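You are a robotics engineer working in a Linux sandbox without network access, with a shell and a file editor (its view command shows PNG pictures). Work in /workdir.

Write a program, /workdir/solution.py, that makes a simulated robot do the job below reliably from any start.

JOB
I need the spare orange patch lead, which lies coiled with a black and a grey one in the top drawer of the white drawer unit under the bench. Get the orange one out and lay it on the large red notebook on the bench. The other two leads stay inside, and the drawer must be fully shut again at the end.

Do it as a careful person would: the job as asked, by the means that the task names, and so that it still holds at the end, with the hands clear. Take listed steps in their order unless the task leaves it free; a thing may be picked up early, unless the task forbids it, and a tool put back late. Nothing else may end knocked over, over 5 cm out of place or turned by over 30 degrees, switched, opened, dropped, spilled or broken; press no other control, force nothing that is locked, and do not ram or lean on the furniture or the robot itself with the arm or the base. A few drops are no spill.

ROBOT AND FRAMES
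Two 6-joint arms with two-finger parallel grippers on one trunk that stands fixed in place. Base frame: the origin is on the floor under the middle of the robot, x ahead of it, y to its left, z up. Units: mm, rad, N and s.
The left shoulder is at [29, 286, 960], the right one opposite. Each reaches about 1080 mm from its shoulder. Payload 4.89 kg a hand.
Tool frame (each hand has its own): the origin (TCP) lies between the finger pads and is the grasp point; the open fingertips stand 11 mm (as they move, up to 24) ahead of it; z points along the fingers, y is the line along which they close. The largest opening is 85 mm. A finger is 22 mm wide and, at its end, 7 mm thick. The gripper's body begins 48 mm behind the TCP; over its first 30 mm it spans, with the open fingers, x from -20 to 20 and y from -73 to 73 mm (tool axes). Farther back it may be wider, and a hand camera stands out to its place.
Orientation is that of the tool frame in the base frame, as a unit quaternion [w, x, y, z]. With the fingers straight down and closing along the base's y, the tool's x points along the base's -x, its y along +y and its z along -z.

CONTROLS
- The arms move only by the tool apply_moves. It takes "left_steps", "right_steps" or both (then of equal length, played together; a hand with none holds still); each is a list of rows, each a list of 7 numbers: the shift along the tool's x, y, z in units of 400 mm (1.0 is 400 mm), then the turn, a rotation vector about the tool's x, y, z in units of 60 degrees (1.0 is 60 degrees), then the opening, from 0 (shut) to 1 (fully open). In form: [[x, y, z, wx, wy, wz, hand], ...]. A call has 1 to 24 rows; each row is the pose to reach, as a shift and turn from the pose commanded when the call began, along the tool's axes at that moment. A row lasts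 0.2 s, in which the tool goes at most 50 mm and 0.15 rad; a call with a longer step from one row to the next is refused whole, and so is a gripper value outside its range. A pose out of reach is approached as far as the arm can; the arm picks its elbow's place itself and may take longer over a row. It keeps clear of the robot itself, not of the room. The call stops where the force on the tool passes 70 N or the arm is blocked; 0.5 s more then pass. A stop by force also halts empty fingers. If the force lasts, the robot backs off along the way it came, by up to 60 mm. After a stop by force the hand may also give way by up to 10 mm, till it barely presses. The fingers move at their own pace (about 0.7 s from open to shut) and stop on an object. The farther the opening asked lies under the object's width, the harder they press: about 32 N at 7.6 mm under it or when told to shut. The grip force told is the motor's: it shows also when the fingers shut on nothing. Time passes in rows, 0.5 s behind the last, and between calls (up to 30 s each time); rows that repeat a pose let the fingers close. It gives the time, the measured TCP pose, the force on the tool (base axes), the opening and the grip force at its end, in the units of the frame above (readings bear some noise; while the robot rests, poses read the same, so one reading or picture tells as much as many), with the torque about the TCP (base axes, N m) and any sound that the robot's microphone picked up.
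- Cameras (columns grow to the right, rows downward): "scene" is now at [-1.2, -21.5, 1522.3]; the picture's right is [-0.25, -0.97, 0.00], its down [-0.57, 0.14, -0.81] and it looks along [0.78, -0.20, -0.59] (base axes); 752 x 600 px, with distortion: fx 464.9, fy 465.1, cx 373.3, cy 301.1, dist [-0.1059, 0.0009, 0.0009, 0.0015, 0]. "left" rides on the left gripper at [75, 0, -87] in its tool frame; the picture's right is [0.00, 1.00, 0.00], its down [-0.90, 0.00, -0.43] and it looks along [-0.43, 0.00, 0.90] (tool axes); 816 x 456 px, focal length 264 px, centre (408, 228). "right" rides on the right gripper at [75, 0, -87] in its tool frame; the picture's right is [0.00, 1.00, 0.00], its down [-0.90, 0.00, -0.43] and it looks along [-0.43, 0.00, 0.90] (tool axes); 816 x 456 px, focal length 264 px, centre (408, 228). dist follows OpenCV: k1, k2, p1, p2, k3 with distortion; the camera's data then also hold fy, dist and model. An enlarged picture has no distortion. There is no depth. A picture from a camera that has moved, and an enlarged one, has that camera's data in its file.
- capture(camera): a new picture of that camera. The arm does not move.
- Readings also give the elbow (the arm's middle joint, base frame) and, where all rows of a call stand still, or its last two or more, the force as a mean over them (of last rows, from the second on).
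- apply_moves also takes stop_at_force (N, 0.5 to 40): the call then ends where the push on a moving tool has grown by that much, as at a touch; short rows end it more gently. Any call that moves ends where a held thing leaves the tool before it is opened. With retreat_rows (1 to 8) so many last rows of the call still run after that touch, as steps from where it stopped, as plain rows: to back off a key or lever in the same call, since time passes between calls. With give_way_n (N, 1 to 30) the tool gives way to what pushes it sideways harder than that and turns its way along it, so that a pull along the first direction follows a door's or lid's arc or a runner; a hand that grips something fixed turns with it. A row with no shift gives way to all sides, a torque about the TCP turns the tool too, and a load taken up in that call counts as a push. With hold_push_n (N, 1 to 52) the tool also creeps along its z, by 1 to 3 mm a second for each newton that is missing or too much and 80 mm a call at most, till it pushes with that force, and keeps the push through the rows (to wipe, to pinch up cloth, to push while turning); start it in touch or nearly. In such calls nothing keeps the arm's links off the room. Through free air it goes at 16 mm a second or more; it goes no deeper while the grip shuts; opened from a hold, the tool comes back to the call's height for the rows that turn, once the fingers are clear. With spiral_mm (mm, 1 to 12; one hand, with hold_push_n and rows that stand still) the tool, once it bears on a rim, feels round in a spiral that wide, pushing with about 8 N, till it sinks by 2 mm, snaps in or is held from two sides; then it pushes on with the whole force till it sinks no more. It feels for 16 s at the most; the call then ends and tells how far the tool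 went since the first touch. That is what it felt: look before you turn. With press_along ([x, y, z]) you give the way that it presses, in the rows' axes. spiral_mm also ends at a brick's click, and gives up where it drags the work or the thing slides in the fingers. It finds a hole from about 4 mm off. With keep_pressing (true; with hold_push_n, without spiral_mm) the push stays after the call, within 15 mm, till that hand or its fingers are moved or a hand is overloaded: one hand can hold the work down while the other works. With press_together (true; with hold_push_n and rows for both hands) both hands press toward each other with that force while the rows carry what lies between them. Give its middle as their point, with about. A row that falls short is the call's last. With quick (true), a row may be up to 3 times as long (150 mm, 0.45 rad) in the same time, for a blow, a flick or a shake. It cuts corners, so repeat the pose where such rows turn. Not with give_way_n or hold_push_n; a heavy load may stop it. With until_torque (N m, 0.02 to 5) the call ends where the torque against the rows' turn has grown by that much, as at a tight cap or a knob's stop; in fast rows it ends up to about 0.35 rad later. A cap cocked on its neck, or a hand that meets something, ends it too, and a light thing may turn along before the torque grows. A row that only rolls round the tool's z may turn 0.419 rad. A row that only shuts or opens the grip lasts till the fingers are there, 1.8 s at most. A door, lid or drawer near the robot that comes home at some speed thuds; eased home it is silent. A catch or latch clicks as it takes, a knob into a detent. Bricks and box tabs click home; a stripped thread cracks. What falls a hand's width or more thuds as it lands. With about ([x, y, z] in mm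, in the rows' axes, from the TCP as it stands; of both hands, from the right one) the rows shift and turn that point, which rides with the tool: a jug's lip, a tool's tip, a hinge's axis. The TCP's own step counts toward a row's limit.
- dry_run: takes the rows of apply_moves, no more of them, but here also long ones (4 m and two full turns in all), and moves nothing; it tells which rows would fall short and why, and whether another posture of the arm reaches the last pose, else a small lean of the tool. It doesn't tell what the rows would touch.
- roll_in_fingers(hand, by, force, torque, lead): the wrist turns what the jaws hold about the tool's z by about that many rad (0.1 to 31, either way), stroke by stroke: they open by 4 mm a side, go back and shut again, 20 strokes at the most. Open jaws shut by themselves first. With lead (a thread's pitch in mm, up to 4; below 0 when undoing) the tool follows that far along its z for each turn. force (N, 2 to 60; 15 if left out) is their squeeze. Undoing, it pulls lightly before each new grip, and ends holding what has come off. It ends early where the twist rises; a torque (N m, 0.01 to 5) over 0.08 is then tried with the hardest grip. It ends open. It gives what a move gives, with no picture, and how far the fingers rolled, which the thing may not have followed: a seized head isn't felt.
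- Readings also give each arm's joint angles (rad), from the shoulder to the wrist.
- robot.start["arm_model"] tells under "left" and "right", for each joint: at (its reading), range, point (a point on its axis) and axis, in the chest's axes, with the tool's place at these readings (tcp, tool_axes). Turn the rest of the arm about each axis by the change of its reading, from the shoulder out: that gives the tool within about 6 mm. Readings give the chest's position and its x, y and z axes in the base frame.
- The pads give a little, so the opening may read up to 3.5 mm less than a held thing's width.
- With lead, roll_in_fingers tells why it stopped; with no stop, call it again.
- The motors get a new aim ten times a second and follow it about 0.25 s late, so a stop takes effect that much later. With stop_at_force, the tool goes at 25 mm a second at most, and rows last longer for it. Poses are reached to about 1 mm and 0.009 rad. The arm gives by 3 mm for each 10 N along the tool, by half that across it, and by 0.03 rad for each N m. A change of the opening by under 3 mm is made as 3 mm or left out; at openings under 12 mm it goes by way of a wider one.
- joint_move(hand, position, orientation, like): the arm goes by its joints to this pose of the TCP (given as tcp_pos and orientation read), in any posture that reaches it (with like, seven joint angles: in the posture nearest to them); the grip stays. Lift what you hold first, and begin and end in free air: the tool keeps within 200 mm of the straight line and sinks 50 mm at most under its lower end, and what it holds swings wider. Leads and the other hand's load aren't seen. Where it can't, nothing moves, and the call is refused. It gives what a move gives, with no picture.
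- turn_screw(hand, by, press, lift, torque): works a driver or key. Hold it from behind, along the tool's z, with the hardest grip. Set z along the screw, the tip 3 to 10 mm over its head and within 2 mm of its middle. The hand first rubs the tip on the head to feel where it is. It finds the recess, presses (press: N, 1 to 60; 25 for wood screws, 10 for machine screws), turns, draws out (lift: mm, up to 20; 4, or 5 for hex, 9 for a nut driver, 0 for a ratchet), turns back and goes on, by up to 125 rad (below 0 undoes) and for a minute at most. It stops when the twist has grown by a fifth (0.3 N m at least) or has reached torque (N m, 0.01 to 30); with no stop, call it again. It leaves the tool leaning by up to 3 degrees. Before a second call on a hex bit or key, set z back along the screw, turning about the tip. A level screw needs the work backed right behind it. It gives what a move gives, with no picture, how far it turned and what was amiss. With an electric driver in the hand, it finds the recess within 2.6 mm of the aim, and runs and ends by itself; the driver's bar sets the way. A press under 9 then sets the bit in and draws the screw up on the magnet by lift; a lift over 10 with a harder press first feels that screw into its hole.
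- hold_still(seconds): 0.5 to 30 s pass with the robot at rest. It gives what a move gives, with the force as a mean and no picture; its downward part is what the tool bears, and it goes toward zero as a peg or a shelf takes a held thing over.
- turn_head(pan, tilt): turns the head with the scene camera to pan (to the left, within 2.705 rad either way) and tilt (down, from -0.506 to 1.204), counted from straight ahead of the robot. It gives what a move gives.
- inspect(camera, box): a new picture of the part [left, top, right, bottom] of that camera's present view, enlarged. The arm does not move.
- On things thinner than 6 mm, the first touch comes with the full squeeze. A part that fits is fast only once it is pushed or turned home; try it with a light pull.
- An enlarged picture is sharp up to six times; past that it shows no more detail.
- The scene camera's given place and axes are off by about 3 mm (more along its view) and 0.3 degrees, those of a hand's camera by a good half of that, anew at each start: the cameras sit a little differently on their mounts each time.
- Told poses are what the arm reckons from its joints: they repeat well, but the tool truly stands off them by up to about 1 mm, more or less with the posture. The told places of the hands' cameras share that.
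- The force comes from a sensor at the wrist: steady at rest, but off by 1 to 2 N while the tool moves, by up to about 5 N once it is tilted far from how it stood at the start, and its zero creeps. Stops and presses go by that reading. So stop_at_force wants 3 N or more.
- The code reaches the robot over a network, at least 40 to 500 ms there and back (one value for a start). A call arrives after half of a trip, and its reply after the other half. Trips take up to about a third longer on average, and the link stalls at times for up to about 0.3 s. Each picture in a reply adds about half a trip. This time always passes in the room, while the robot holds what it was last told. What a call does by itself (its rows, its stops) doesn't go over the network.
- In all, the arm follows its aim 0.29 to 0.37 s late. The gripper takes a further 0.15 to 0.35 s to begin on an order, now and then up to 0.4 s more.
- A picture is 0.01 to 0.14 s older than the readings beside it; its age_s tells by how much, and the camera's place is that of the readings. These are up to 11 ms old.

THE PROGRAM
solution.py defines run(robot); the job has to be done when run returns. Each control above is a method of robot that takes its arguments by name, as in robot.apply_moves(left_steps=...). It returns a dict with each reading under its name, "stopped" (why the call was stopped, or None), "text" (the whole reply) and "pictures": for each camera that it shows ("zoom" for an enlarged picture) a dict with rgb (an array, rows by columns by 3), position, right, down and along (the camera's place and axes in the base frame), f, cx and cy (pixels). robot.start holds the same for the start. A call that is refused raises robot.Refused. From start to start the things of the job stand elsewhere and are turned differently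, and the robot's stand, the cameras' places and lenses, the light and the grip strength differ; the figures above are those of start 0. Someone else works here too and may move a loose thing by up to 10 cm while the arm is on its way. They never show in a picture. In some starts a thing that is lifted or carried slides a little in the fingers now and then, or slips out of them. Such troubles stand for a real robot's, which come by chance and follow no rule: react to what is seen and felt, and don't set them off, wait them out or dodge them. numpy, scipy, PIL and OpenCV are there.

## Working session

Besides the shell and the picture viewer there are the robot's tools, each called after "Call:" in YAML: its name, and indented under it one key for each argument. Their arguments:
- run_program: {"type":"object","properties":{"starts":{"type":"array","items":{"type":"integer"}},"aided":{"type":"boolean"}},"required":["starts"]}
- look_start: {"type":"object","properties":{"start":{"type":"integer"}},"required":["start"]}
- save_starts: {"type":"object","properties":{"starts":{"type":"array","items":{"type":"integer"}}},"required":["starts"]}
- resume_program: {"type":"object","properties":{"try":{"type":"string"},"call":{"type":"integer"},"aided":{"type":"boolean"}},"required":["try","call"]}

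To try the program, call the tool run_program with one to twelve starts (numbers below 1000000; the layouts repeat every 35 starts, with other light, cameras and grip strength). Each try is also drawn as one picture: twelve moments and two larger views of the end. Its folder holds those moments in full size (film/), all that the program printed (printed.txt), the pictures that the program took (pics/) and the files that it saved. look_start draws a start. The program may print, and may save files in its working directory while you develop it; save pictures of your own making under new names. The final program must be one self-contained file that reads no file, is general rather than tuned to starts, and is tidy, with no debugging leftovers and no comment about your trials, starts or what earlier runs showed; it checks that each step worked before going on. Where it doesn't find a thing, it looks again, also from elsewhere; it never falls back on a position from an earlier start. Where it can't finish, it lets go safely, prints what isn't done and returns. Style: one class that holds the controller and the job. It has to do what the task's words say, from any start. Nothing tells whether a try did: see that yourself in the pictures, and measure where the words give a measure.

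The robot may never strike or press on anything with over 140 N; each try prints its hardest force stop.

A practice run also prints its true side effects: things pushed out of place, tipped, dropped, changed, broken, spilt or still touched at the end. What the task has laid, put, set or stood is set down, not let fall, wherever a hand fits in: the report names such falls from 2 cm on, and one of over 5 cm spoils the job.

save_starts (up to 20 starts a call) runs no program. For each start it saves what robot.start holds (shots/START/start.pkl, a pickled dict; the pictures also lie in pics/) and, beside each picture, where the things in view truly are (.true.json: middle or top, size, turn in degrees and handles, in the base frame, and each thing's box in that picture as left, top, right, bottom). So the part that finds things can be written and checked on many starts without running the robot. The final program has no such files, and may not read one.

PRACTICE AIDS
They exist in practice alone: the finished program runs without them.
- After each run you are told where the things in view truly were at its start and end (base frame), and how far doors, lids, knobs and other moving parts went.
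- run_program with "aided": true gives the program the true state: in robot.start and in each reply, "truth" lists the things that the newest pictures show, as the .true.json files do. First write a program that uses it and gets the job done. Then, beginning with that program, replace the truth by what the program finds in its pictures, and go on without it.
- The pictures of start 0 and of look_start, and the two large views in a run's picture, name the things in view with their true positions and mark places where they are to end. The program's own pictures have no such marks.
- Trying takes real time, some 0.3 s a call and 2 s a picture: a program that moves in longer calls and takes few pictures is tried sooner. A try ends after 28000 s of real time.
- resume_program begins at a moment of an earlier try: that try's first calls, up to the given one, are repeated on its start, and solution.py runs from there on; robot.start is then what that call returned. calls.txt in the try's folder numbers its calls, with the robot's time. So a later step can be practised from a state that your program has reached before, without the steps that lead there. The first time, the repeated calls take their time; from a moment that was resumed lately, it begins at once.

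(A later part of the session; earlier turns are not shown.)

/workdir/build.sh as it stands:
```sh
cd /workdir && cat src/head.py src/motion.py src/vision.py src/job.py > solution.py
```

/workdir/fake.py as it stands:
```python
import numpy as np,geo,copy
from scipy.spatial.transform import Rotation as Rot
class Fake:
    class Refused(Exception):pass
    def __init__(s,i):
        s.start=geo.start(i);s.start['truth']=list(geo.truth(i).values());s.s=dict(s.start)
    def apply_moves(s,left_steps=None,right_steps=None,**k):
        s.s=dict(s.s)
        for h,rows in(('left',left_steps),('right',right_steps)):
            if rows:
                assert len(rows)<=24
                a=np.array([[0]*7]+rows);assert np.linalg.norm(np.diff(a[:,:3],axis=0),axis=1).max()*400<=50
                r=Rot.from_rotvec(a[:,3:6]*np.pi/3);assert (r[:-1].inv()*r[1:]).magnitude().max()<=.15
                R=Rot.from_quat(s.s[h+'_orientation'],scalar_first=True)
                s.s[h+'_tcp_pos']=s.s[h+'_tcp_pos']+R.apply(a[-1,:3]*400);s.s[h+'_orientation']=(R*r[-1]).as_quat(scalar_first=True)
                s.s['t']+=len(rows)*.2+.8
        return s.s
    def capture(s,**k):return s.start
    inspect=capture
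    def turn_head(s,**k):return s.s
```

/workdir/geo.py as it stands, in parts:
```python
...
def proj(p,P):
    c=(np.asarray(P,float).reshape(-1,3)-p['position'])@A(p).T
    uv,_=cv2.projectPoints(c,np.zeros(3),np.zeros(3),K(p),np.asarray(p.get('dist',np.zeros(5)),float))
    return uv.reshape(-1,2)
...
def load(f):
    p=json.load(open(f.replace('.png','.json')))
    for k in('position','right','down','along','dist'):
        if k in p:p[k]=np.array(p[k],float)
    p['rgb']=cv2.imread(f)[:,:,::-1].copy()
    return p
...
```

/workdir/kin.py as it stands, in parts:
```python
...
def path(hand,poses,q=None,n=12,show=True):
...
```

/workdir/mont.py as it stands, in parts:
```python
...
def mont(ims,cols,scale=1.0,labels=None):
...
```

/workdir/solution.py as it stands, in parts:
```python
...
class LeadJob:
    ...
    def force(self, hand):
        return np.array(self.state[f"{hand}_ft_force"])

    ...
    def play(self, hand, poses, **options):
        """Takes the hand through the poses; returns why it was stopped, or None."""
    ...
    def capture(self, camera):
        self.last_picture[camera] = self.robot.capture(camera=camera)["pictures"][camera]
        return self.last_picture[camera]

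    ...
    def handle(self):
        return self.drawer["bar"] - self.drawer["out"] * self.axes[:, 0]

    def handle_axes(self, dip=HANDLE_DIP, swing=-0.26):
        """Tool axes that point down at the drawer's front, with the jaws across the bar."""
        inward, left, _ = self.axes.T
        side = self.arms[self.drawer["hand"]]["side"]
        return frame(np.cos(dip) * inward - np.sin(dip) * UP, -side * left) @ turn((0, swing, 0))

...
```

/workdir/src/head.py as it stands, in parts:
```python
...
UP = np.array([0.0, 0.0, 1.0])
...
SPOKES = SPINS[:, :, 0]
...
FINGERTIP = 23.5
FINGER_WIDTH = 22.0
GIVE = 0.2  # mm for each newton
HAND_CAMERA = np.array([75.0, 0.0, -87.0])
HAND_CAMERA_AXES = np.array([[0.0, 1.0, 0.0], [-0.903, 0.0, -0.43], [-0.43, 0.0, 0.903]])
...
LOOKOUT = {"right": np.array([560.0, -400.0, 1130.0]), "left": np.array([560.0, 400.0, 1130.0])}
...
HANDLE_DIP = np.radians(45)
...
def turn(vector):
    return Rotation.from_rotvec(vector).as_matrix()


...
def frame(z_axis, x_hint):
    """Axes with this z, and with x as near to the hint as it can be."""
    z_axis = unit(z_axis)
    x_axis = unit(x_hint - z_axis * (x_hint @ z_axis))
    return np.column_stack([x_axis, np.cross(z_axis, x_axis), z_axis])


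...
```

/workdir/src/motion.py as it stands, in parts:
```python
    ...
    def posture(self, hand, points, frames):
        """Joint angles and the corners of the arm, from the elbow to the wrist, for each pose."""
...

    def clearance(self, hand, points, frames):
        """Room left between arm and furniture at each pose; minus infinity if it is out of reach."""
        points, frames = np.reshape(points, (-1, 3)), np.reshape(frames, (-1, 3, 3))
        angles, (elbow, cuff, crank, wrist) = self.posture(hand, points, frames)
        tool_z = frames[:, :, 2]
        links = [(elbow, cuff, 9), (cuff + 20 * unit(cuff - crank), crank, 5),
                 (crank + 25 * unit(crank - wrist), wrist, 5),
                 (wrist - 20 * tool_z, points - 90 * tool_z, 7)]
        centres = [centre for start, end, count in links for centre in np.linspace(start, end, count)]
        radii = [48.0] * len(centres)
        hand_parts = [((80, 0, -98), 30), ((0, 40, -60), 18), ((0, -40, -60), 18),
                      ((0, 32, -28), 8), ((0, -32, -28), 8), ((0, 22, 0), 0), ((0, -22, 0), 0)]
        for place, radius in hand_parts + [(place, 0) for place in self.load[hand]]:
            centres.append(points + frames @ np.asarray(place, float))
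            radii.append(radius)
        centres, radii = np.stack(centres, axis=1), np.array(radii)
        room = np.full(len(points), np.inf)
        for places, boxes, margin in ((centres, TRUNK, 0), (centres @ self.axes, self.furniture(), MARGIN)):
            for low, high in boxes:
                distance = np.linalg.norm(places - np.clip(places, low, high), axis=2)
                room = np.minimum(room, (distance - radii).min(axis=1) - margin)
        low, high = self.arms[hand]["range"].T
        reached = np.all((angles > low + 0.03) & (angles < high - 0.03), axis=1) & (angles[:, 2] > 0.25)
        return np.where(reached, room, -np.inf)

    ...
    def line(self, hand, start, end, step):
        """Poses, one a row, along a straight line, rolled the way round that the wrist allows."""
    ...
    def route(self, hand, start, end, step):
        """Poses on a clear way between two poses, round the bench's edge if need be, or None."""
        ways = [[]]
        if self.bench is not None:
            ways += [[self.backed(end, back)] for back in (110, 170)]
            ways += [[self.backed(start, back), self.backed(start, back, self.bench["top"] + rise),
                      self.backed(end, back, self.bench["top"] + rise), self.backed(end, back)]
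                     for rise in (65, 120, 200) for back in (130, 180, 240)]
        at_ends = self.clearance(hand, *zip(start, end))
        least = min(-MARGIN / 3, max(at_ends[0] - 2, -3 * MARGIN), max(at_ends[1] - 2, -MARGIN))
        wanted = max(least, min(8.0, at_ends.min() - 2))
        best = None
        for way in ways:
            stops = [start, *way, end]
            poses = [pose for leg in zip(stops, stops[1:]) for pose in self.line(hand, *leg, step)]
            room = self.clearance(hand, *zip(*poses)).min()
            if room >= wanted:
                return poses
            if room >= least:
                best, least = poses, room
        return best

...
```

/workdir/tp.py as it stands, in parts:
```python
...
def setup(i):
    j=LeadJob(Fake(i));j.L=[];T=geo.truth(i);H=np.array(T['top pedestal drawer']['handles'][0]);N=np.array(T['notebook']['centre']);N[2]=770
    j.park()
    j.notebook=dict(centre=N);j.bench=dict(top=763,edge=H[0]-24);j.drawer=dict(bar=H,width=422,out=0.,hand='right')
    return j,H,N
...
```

View /workdir/runs/016_start3/film.png

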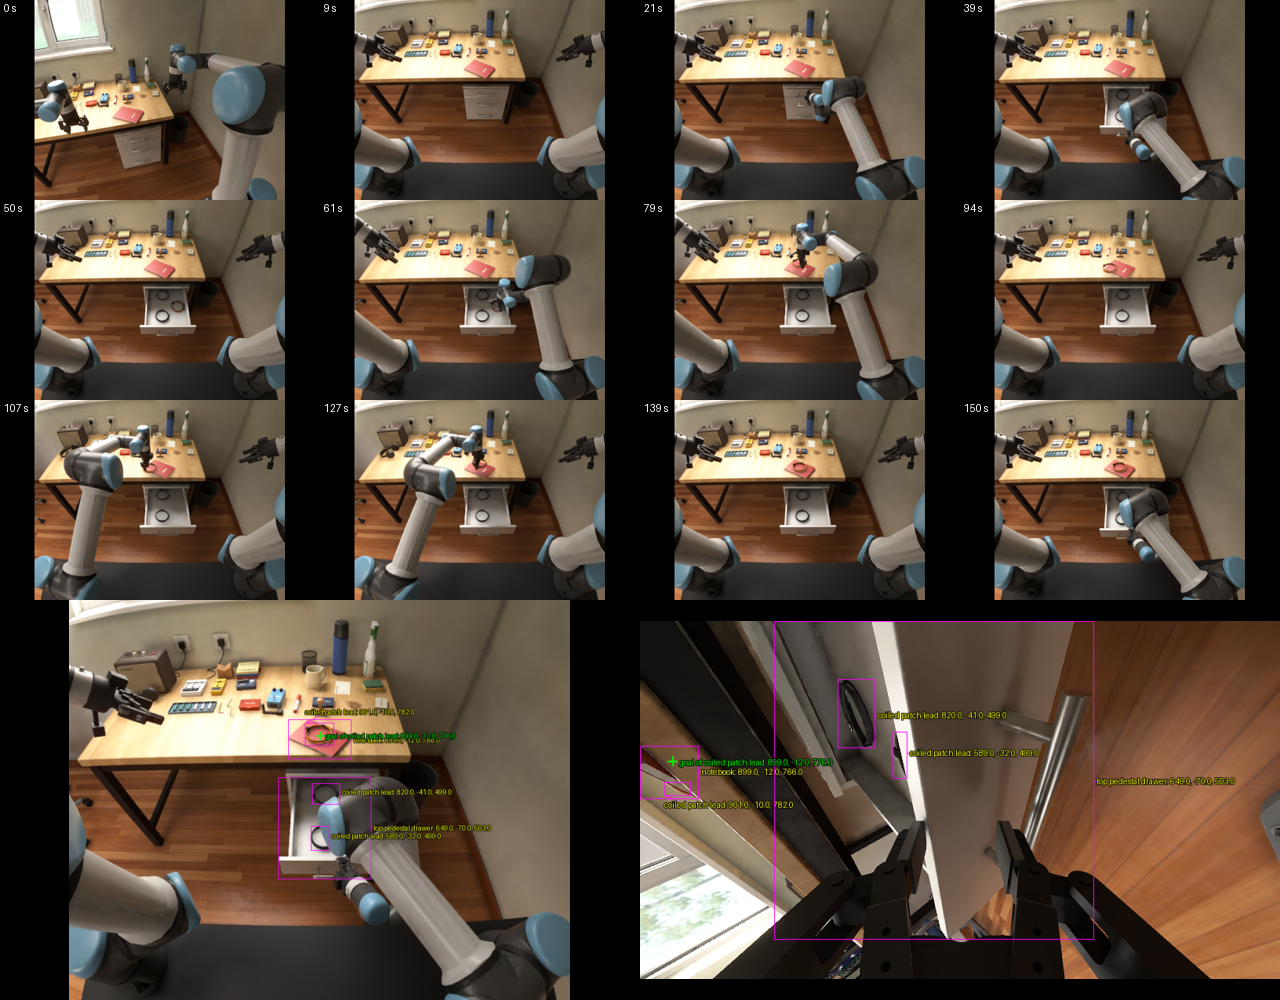

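```bash
cd /workdir && python - <<'EOF'
p='src/motion.py';s=open(p).read()
s=s.replace('''    def clearance(self, hand, points, frames):
        """Room left between arm and furniture at each pose; minus infinity if it is out of reach."""''','''    def clearance(self, hand, points, frames, tips=()):
        """Room that the arm, and tips given in the tool's frame, have at each pose; -inf out of reach."""''')
s=s.replace("[(place, 0) for place in self.load[hand]]","[(tip, 0) for tip in tips]")
s=s.replace('''        at_ends = self.clearance(hand, *zip(start, end))
''','''        fingertip = np.array([FINGER_WIDTH / 2, self.gap[hand] / 2 + FINGER_THICKNESS, FINGERTIP])
        tips = [fingertip * (x, y, 1) for x in (1, -1) for y in (1, -1)] + self.load[hand]
        at_ends = self.clearance(hand, *zip(start, end), tips)
''')
s=s.replace("room = self.clearance(hand, *zip(*poses)).min()","room = self.clearance(hand, *zip(*poses), tips).min()")
open(p,'w').write(s)
p='src/head.py';s=open(p).read()
s=s.replace("FINGER_WIDTH = 22.0\n","FINGER_WIDTH = 22.0\nFINGER_THICKNESS = 7.0\n")
open(p,'w').write(s)
EOF
sh build.sh
cat > tmp/t1.py <<'EOF'
import sys;sys.path.insert(0,'/workdir')
from tp import *
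import solution
j,H,N=setup(5)
ft=np.array([11,26,23.5]);tips=[ft*(x,y,1) for x in(1,-1) for y in (1,-1)]
def test(ws):
  out=[]
  for H in ([859.9,-126.8,523],[865,-20,520],[815,-126,510]):
    H=np.array(H);j.drawer['bar']=H;j.drawer['out']=min(455,H[0]-430);j.bench['edge']=H[0]-30
    ax=j.handle_axes()
    S=[(j.handle()-35*ax[:,2],ax)]+[(j.handle() + inn * j.axes[:, 0] + up * UP, j.handle_axes(HANDLE_DIP + dd)) for inn,up,dd in ws]
    S.append((LOOKOUT['right'],frame(N - LOOKOUT['right'], -UP) @ turn((0, 0.2, 0))))
    P=S[:1]+[p for l in zip(S,S[1:]) for p in j.line('right',*l,5)]
    f=j.furniture;j.furniture=lambda:[]
    a=j.clearance('right',*zip(*P),tips).min();j.furniture=f
    T=solution.TRUNK;solution.TRUNK=[]
    b=j.clearance('right',*zip(*P),tips).min();solution.TRUNK=T
    out.append((a,b))
  return np.array(out).min(axis=0)
print('old',test([(20,110,.35)]),'new',test([(45,110,.35)]))
import itertools
R=[]
for w in itertools.product((-30,-20,-10,0),(25,40,55,70),(.3,.45,.6,.75)):
    R.append((test([w]),w))
R.sort(key=lambda r:-r[0].min())
for r in R[:10]:print(r)
R=[]
for w in itertools.product((-30,-24,-18),(24,40),(.3,.45,.6),(-20,-10,0)):
    R.append((test([w[:3],(w[3],110,w[2])]),w))
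R.sort(key=lambda r:-r[0].min())
for r in R[:10]:print(r)
EOF
python tmp/t1.py
```

```text
old [-2.9 -7.7] new [  6.8 -12. ]
(array([4.6, 2.6]), (-20, 25, 0.75))
(array([2.3, 5.9]), (-20, 40, 0.75))
(array([0.9, 3.9]), (-20, 40, 0.6))
(array([4.1, 0.6]), (-20, 25, 0.6))
(array([0.2, 9.9]), (-30, 25, 0.75))
(array([ 3.9, -0.9]), (-20, 25, 0.45))
(array([-1. ,  0.3]), (-10, 55, 0.75))
(array([-1. ,  2.5]), (-20, 40, 0.45))
(array([-1. ,  9.2]), (-30, 25, 0.6))
(array([-1.1, -1.8]), (-10, 55, 0.6))
(array([5.5, 9. ]), (-18, 24, 0.45, -20))
(array([5.4, 7.5]), (-18, 24, 0.6, -20))
(array([5.4, 6.9]), (-18, 24, 0.6, -10))
(array([5.5, 4.6]), (-18, 24, 0.45, -10))
(array([ 2.3, 11.5]), (-24, 24, 0.6, -20))
(array([2.3, 9. ]), (-24, 24, 0.6, -10))
(array([2.3, 2.6]), (-24, 24, 0.6, 0))
(array([ 2. , 10.1]), (-18, 40, 0.6, -20))
(array([2. , 7.5]), (-18, 40, 0.6, -10))
(array([2. , 2.1]), (-18, 40, 0.6, 0))
```

View /workdir/runs/016_start11/film.png

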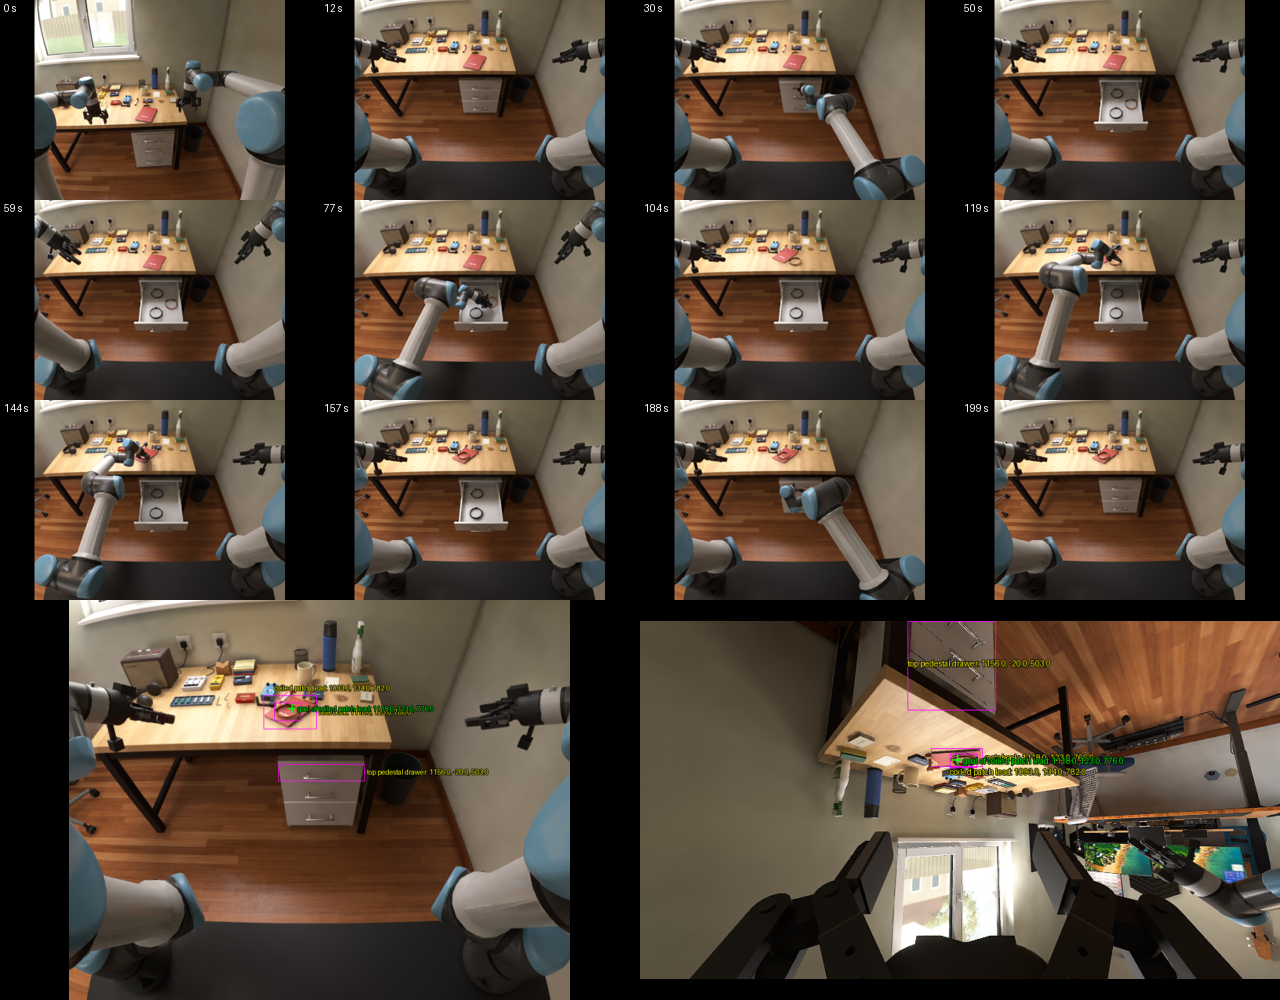

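```bash
cd /workdir && cat mont.py; awk '$2>74 && $2<98' runs/016_start11/calls.txt; ls runs/016_start11/pics | grep png | tr '\n' ' '
```

```text
import cv2,numpy as np,sys
def mont(ims,cols,scale=1.0,labels=None):
    ims=[cv2.imread(i) if isinstance(i,str) else i for i in ims]
    ims=[cv2.resize(i,None,fx=scale,fy=scale,interpolation=cv2.INTER_AREA if scale<1 else cv2.INTER_CUBIC) for i in ims]
    h=max(i.shape[0] for i in ims);w=max(i.shape[1] for i in ims)
    rows=(len(ims)+cols-1)//cols
    o=np.zeros((rows*h,cols*w,3),np.uint8)
    for k,i in enumerate(ims):
        r,c=divmod(k,cols)
        if i.ndim==2:i=cv2.cvtColor(i,cv2.COLOR_GRAY2BGR)
        o[r*h:r*h+i.shape[0],c*w:c*w+i.shape[1]]=i
        if labels is not None: cv2.putText(o,str(labels[k]),(c*w+5,r*h+20),0,0.6,(255,0,255),2)
    return o
if __name__=='__main__':
    out,cols,scale=sys.argv[1],int(sys.argv[2]),float(sys.argv[3])
    fs=sys.argv[4:]
    cv2.imwrite(out,mont(fs,cols,scale,[f.replace('/pics','').replace('.png','')[-24:] for f in fs]))
46 75.3 s apply_moves
47 77.2 s apply_moves
48 77.5 s inspect
49 77.9 s inspect
50 78.3 s capture
51 84.3 s apply_moves
52 86.0 s apply_moves
53 88.1 s apply_moves
54 88.4 s inspect
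55 88.8 s inspect
56 89.3 s inspect
57 89.7 s inspect
58 90.2 s capture
59 95.1 s apply_moves
60 96.8 s apply_moves
000_left.png 000_right.png 000_scene.png 005_scene.png 008_zoom.png 009_zoom.png 010_zoom.png 011_scene.png 012_zoom.png 015_zoom.png 017_zoom.png 035_scene.png 036_zoom.png 037_zoom.png 038_zoom.png 039_scene.png 042_zoom.png 043_zoom.png 045_zoom.png 046_zoom.png 049_zoom.png 050_zoom.png 051_left.png 058_zoom.png 060_zoom.png 061_left.png 066_zoom.png 067_zoom.png 068_zoom.png 070_zoom.png 071_left.png 079_scene.png 081_zoom.png 082_zoom.png 083_zoom.png 084_scene.png 086_zoom.png 087_zoom.png 088_zoom.png 089_zoom.png 092_zoom.png 093_zoom.png 094_left.png 101_zoom.png 102_zoom.png 103_left.png 106_zoom.png 107_zoom.png 109_zoom.png 110_zoom.png 111_left.png 120_scene.png 121_zoom.png 122_zoom.png 123_zoom.png 124_scene.png 125_zoom.png 126_zoom.png 127_zoom.png 128_zoom.png 144_zoom.png 146_scene.png 147_zoom.png 148_zoom.png 149_zoom.png 150_scene.png 151_zoom.png 152_zoom.png 153_zoom.png 154_zoom.png 
```

```bash
cd /workdir && P=runs/016_start11/pics; python mont.py tmp/m.png 3 0.55 $P/058_zoom.png $P/060_zoom.png $P/061_left.png $P/066_zoom.png $P/067_zoom.png $P/071_left.png
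```

```text
(no output)
```

View /workdir/tmp/m.png

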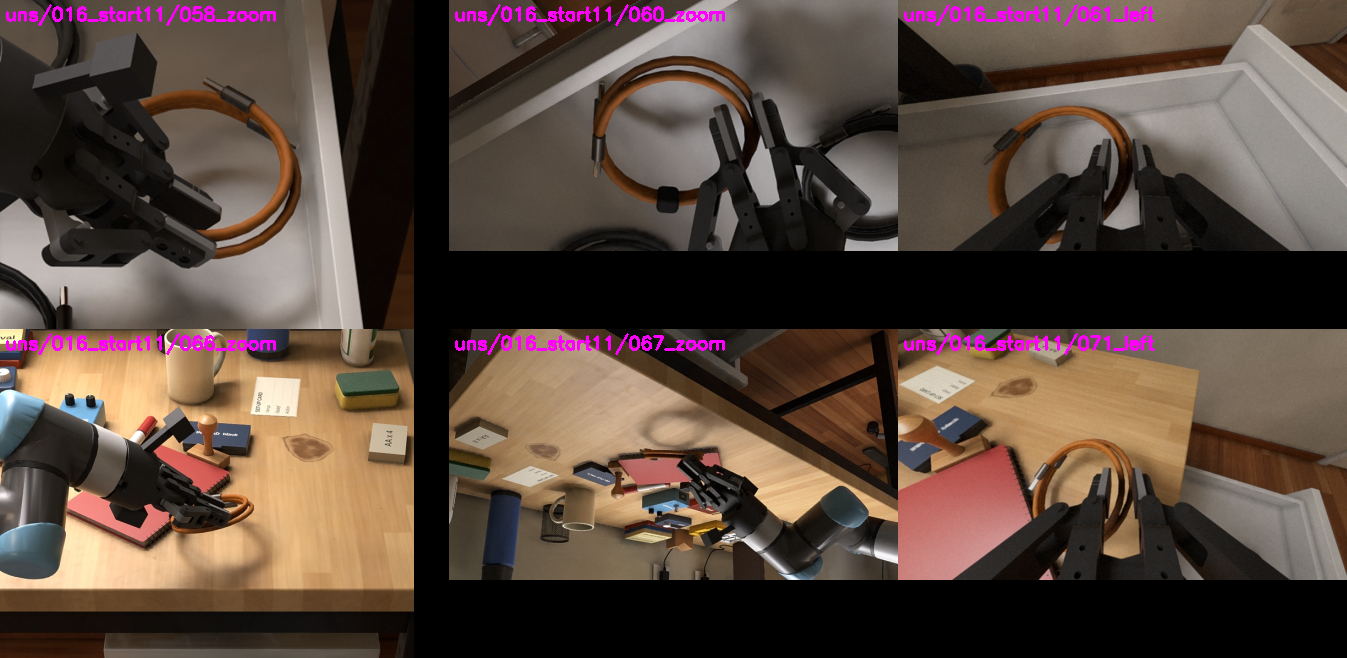

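```bash
cd /workdir && grep notebook runs/016_start11/log.txt; cat > tmp/t2.py <<'EOF'
import sys;sys.path.insert(0,'/workdir')
from tp import *
j,H,N=setup(11)
def pose(f):
    p=geo.load('/workdir/runs/016_start11/pics/'+f)
    A=np.array([p['right'],p['down'],p['along']]);ax=Rotation.from_matrix((np.linalg.inv(HAND_CAMERA_AXES)@A).T).as_matrix()
    return p['position']-ax@HAND_CAMERA,ax
s,e=pose('061_left.png'),pose('071_left.png')
print(s,e)
j.bench=dict(top=766.1,edge=885.3);j.drawer.update(bar=np.array([914.4,-18.8,515.8]),out=454.)
c=np.array([738.6,-114.4,540.2])
j.load['left']=list((c+60*SPOKES[::3]-9*UP-s[0])@s[1]);j.gap['left']=0
P=j.route('left',s,e,25)
for p,a in P:
    ang,(el,cu,cr,wr)=j.posture('left',p[None],a[None])
    L=p+np.array(j.load['left'])@a.T
    print(p,'low %.0f'%L[:,2].min(),cu[0],cr[0],wr[0],np.round(ang[0],2).tolist(),j.clearance('left',p,a,j.load['left']))
EOF
python tmp/t2.py; ls runs/016_start11; ls runs/016_start11/pics | grep -v png | head -5
```

```text
11 notebook [1015.4   33.5  772.6] [152.2 215.6] 3 7.0 False
52 notebook [1014.4   34.   773.4] [148.2 210. ] 3 6.8 False
108 notebook [1102.1  134.2  781.8] [154.4 213. ] 2 3.6 False
155 notebook [1103.8  134.7  781. ] [152.8 207.3] 2 4.0 False
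195 notebook [1108.   135.   778.8] [163.9 208.2] 2 4.6 False
(array([691.4, -98.1, 553.1]), array([[-0.1, -1. , -0.1],
       [-0.6,  0.2, -0.8],
       [ 0.8,  0. , -0.6]])) (array([964.2,  25.8, 838.5]), array([[ 0.2, -0.9,  0.3],
       [-0.5, -0.3, -0.8],
       [ 0.8,  0. , -0.6]]))
[691.4 -98.1 553.1] low 531 [664.6 246.5 677.8] [630.9 124.1 677.8] [726.6  97.8 690.8] [0.27, 1.45, 1.13, 2.72, 0.61, 1.73] [-7.6]
[691.4 -98.1 576.3] low 554 [664.6 246.5 701. ] [630.9 124.1 701. ] [726.6  97.8 714. ] [0.27, 1.4, 1.18, 2.71, 0.61, 1.73] [-7.6]
[691.4 -98.1 599.5] low 578 [664.6 246.5 724.1] [630.9 124.1 724.1] [726.6  97.8 737.1] [0.27, 1.35, 1.21, 2.69, 0.61, 1.73] [6.3]
[691.4 -98.1 622.6] low 601 [664.6 246.5 747.3] [630.9 124.1 747.3] [726.6  97.8 760.3] [0.27, 1.3, 1.25, 2.68, 0.61, 1.73] [29.1]
[691.4 -98.1 645.8] low 624 [664.6 246.5 770.4] [630.9 124.1 770.4] [726.6  97.8 783.5] [0.27, 1.26, 1.28, 2.66, 0.61, 1.73] [52.2]
[691.4 -98.1 668.9] low 647 [664.6 246.5 793.6] [630.9 124.1 793.6] [726.6  97.8 806.6] [0.27, 1.21, 1.3, 2.64, 0.61, 1.73] [75.3]
[691.4 -98.1 692.1] low 670 [664.6 246.5 816.8] [630.9 124.1 816.8] [726.6  97.8 829.8] [0.27, 1.16, 1.32, 2.62, 0.61, 1.73] [89.7]
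[691.4 -98.1 715.3] low 693 [664.6 246.5 839.9] [630.9 124.1 839.9] [726.6  97.8 853. ] [0.27, 1.12, 1.34, 2.59, 0.61, 1.73] [82.6]
[691.4 -98.1 738.4] low 717 [664.6 246.5 863.1] [630.9 124.1 863.1] [726.6  97.8 876.1] [0.27, 1.08, 1.36, 2.57, 0.61, 1.73] [75.9]
[691.4 -98.1 761.6] low 740 [664.6 246.5 886.3] [630.9 124.1 886.3] [726.6  97.8 899.3] [0.27, 1.04, 1.37, 2.54, 0.61, 1.73] [74.7]
[691.4 -98.1 784.8] low 763 [664.6 246.5 909.4] [630.9 124.1 909.4] [726.6  97.8 922.4] [0.27, 1.0, 1.38, 2.5, 0.61, 1.73] [74.7]
[691.4 -98.1 807.9] low 786 [664.6 246.5 932.6] [630.9 124.1 932.6] [726.6  97.8 945.6] [0.27, 0.96, 1.38, 2.47, 0.61, 1.73] [77.]
[691.4 -98.1 831.1] low 809 [664.6 246.5 955.8] [630.9 124.1 955.8] [726.6  97.8 968.8] [0.27, 0.92, 1.39, 2.43, 0.61, 1.73] [84.8]
[714.1 -87.8 831.7] low 810 [676.2 256.8 953.1] [645.1 133.7 953.1] [740.8 109.5 969.4] [0.25, 0.94, 1.35, 2.45, 0.61, 1.77] [64.9]
[736.9 -77.5 832.3] low 810 [688.1 266.7 950.4] [659.3 143.1 950.4] [754.9 120.8 970. ] [0.23, 0.96, 1.32, 2.47, 0.62, 1.81] [47.8]
[759.6 -67.1 833. ] low 811 [700.3 276.3 947.7] [673.8 152.1 947.7] [769.  131.8 970.6] [0.21, 0.98, 1.28, 2.49, 0.62, 1.86] [36.]
[782.3 -56.8 833.6] low 811 [712.7 285.4 944.9] [688.4 160.8 944.9] [783.1 142.3 971.2] [0.19, 1.0, 1.23, 2.51, 0.63, 1.9] [33.3]
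[805.1 -46.5 834.2] low 812 [725.4 294.3 942.1] [703.1 169.3 942.1] [797.2 152.5 971.8] [0.18, 1.03, 1.19, 2.52, 0.64, 1.94] [33.9]
[827.8 -36.1 834.8] low 813 [738.5 302.8 939.4] [718.1 177.5 939.4] [811.3 162.3 972.4] [0.16, 1.06, 1.14, 2.53, 0.65, 1.99] [34.4]
[850.5 -25.8 835.4] low 813 [751.8 310.9 936.7] [733.2 185.3 936.7] [825.5 171.7 973. ] [0.15, 1.09, 1.08, 2.54, 0.66, 2.03] [35.]
[873.3 -15.5 836.1] low 814 [765.4 318.8 934. ] [748.6 193.  934. ] [839.6 180.8 973.6] [0.13, 1.12, 1.02, 2.55, 0.67, 2.08] [35.6]
[896.   -5.1 836.7] low 814 [779.3 326.3 931.5] [764.1 200.3 931.5] [853.9 189.5 974.3] [0.12, 1.15, 0.96, 2.55, 0.68, 2.12] [36.1]
[918.7   5.2 837.3] low 815 [793.5 333.6 929. ] [779.8 207.4 929. ] [868.2 197.8 974.9] [0.11, 1.19, 0.88, 2.55, 0.69, 2.17] [36.7]
[941.5  15.5 837.9] low 815 [808.  340.5 926.7] [795.7 214.2 926.7] [882.6 205.7 975.5] [0.1, 1.23, 0.8, 2.54, 0.71, 2.21] [37.3]
[964.2  25.8 838.5] low 816 [822.7 347.2 924.6] [811.8 220.7 924.6] [897.2 213.3 976.2] [0.09, 1.28, 0.71, 2.53, 0.73, 2.26] [37.8]
[964.2  25.8 838.5] low 816 [822.7 347.2 924.6] [811.8 220.7 924.6] [897.2 213.3 976.2] [0.09, 1.28, 0.71, 2.53, 0.73, 2.26] [37.8]
[964.2  25.8 838.5] low 816 [822.7 347.2 924.6] [811.8 220.7 924.6] [897.2 213.3 976.2] [0.09, 1.28, 0.71, 2.53, 0.73, 2.26] [37.8]
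calls.txt
film
film.png
log.txt
pics
printed.txt
solution.py
000_left.json
000_right.json
000_scene.json
005_scene.json
008_zoom.json
```

```bash
cd /workdir && cat > tmp/exp2.py <<'EOF'


def run(robot):
    np.set_printoptions(suppress=True, precision=1, linewidth=200)
    st = robot.start
    R = Rotation.from_quat(st["left_orientation"], scalar_first=True).as_matrix()
    j = LeadJob.__new__(LeadJob); j.robot = robot; j.state = st; j.gap = {"left": 0}; j.aim = {"left": j.pose("left")}
    for k in range(0, len(P), 2):
        j.play("left", [(np.array(p), np.array(a)) for p, a in P[k:k + 2]])
        r = robot.capture(camera="scene")
        T = {t["name"]: t for t in r["truth"]}
        print("%.1f" % j.state["t"], j.pose("left")[0], j.force("left"), *[(n, T[n].get("centre")) for n in ("notebook", "stamp") if n in T])
EOF
cat >> tmp/t2.py <<'EOF'
open('/workdir/tmp/P.py','w').write('\nP='+repr([(p.tolist(),a.tolist()) for p,a in P])+'\n')
EOF
python tmp/t2.py >/dev/null; sh build.sh; cat tmp/P.py tmp/exp2.py >> solution.py
```

```text
(no output)
```

Call:
resume_program:
  try: "016_start11"
  call: 50
  aided: true

```text
start 11: the program crashed; ended at 97 s after 21 calls; force stops 1, the hardest at 97 N; side effects: spare lead tipped; drawers drawer3 was changed; spare lead is still touched; picture: runs/017_start11/film.png
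truly, at the start (base frame, mm): notebook middle [1018.0, 29.0, 766.0], turned 71.0 degrees; top pedestal drawer middle [1156.0, -20.0, 503.0], slid to 0.0 (shut 0.0, open 455.0)
truly, at the end (base frame, mm): coiled patch lead middle [853.0, -63.0, 800.0], turned -41.0 degrees; notebook middle [1018.0, 29.0, 766.0], turned 71.0 degrees; top pedestal drawer middle [703.0, -20.0, 503.0], slid to 452.8 (shut 0.0, open 455.0); coiled patch lead middle [874.0, 10.0, 499.0], turned 10.0 degrees; rubber stamp middle [1175.0, 35.0, 799.0], turned -87.0 degrees; coiled patch lead middle [643.0, 19.0, 499.0], turned -90.0 degrees; ink pad lid middle [1250.0, 20.0, 774.0], turned to -0.0 degrees (shut 0.0, open 115.0)
truly, parts that move: top pedestal drawer slides from 0 (shut) to 455 (open) mm: 0 at the start, 0 to 455 on the way, 452.8 at the end; middle pedestal drawer slides from 0 (shut) to 455 (open) mm: 0 at the start, 0 to 0 on the way, 0 at the end; ink pad lid turns from 0 (shut) to 115 (open) degrees: -0 at the start, -0 to -0 on the way, -0 at the end
79.8 [691.4 -98.6 576.6] [-1.1  0.4 -1.6] ('notebook', [1018.0, 29.0, 766.0])
81.5 [691.3 -98.5 622.3] [-0.4  0.3 -1.1] ('notebook', [1018.0, 29.0, 766.0])
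83.2 [691.5 -98.2 668.6] [-1.   0.4 -1.8] ('notebook', [1018.0, 29.0, 766.0])
84.9 [691.5 -98.3 715.1] [-1.3  0.4 -1.8] ('notebook', [1018.0, 29.0, 766.0])
86.6 [691.4 -98.3 761. ] [-1.6  0.  -1.1] ('notebook', [1018.0, 29.0, 766.0])
88.3 [691.6 -98.4 808.1] [-1.1  0.5 -2.1] ('notebook', [1018.0, 29.0, 766.0])
90.0 [714.4 -88.4 831.4] [-1.3 -0.3 -1.6] ('notebook', [1018.0, 29.0, 766.0])
91.7 [759.4 -66.7 832.6] [-1.2 -0.3 -1.3] ('notebook', [1018.0, 29.0, 766.0])
93.5 [802.8 -47.7 835.2] [-12.5  -0.5   2.2] ('notebook', [1018.0, 29.0, 766.0])
95.9 [816.9 -42.2 863.2] [-11.    0.    9.5] ('notebook', [1018.0, 29.0, 766.0])
Traceback (most recent call last):
  File "solution.py", line 958, in run
    j.play("left", [(np.array(p), np.array(a)) for p, a in P[k:k + 2]])
    ~~~~~~^^^^^^^^^^^^^^^^^^^^^^^^^^^^^^^^^^^^^^^^^^^^^^^^^^^^^^^^^^^^^
  File "solution.py", line 243, in play
    self.state = self.robot.apply_moves(**{f"{hand}_steps": rows}, **options)
                 ~~~~~~~~~~~~~~~~~~~~~~^^^^^^^^^^^^^^^^^^^^^^^^^^^^^^^^^^^^^^
Refused: row 1 steps farther than a row can; nothing moved
```

```bash
cd /workdir && python - <<'EOF'
import glob,cv2,geo,numpy as np
from mont import mont
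fs=sorted(glob.glob('runs/017_start11/pics/*scene.png'))[-10:]
print(fs)
P=[[691,-98,576],[691,-98,622],[691,-98,668],[691,-98,715],[691,-98,761],[691,-98,808],[714,-88,831],[759,-67,832],[803,-48,835],[817,-42,863]]
ims=[]
for f,p in zip(fs,P):
    q=geo.load(f);u,v=geo.proj(q,np.array(p)+[30,0,-20])[0].astype(int)
    ims.append(cv2.imread(f)[v-65:v+65,u-65:u+65])
cv2.imwrite('tmp/m.png',mont(ims,5,2.2))
EOF
```

```text
['runs/017_start11/pics/065_scene.png', 'runs/017_start11/pics/067_scene.png', 'runs/017_start11/pics/069_scene.png', 'runs/017_start11/pics/071_scene.png', 'runs/017_start11/pics/073_scene.png', 'runs/017_start11/pics/075_scene.png', 'runs/017_start11/pics/077_scene.png', 'runs/017_start11/pics/079_scene.png', 'runs/017_start11/pics/081_scene.png', 'runs/017_start11/pics/083_scene.png']
```

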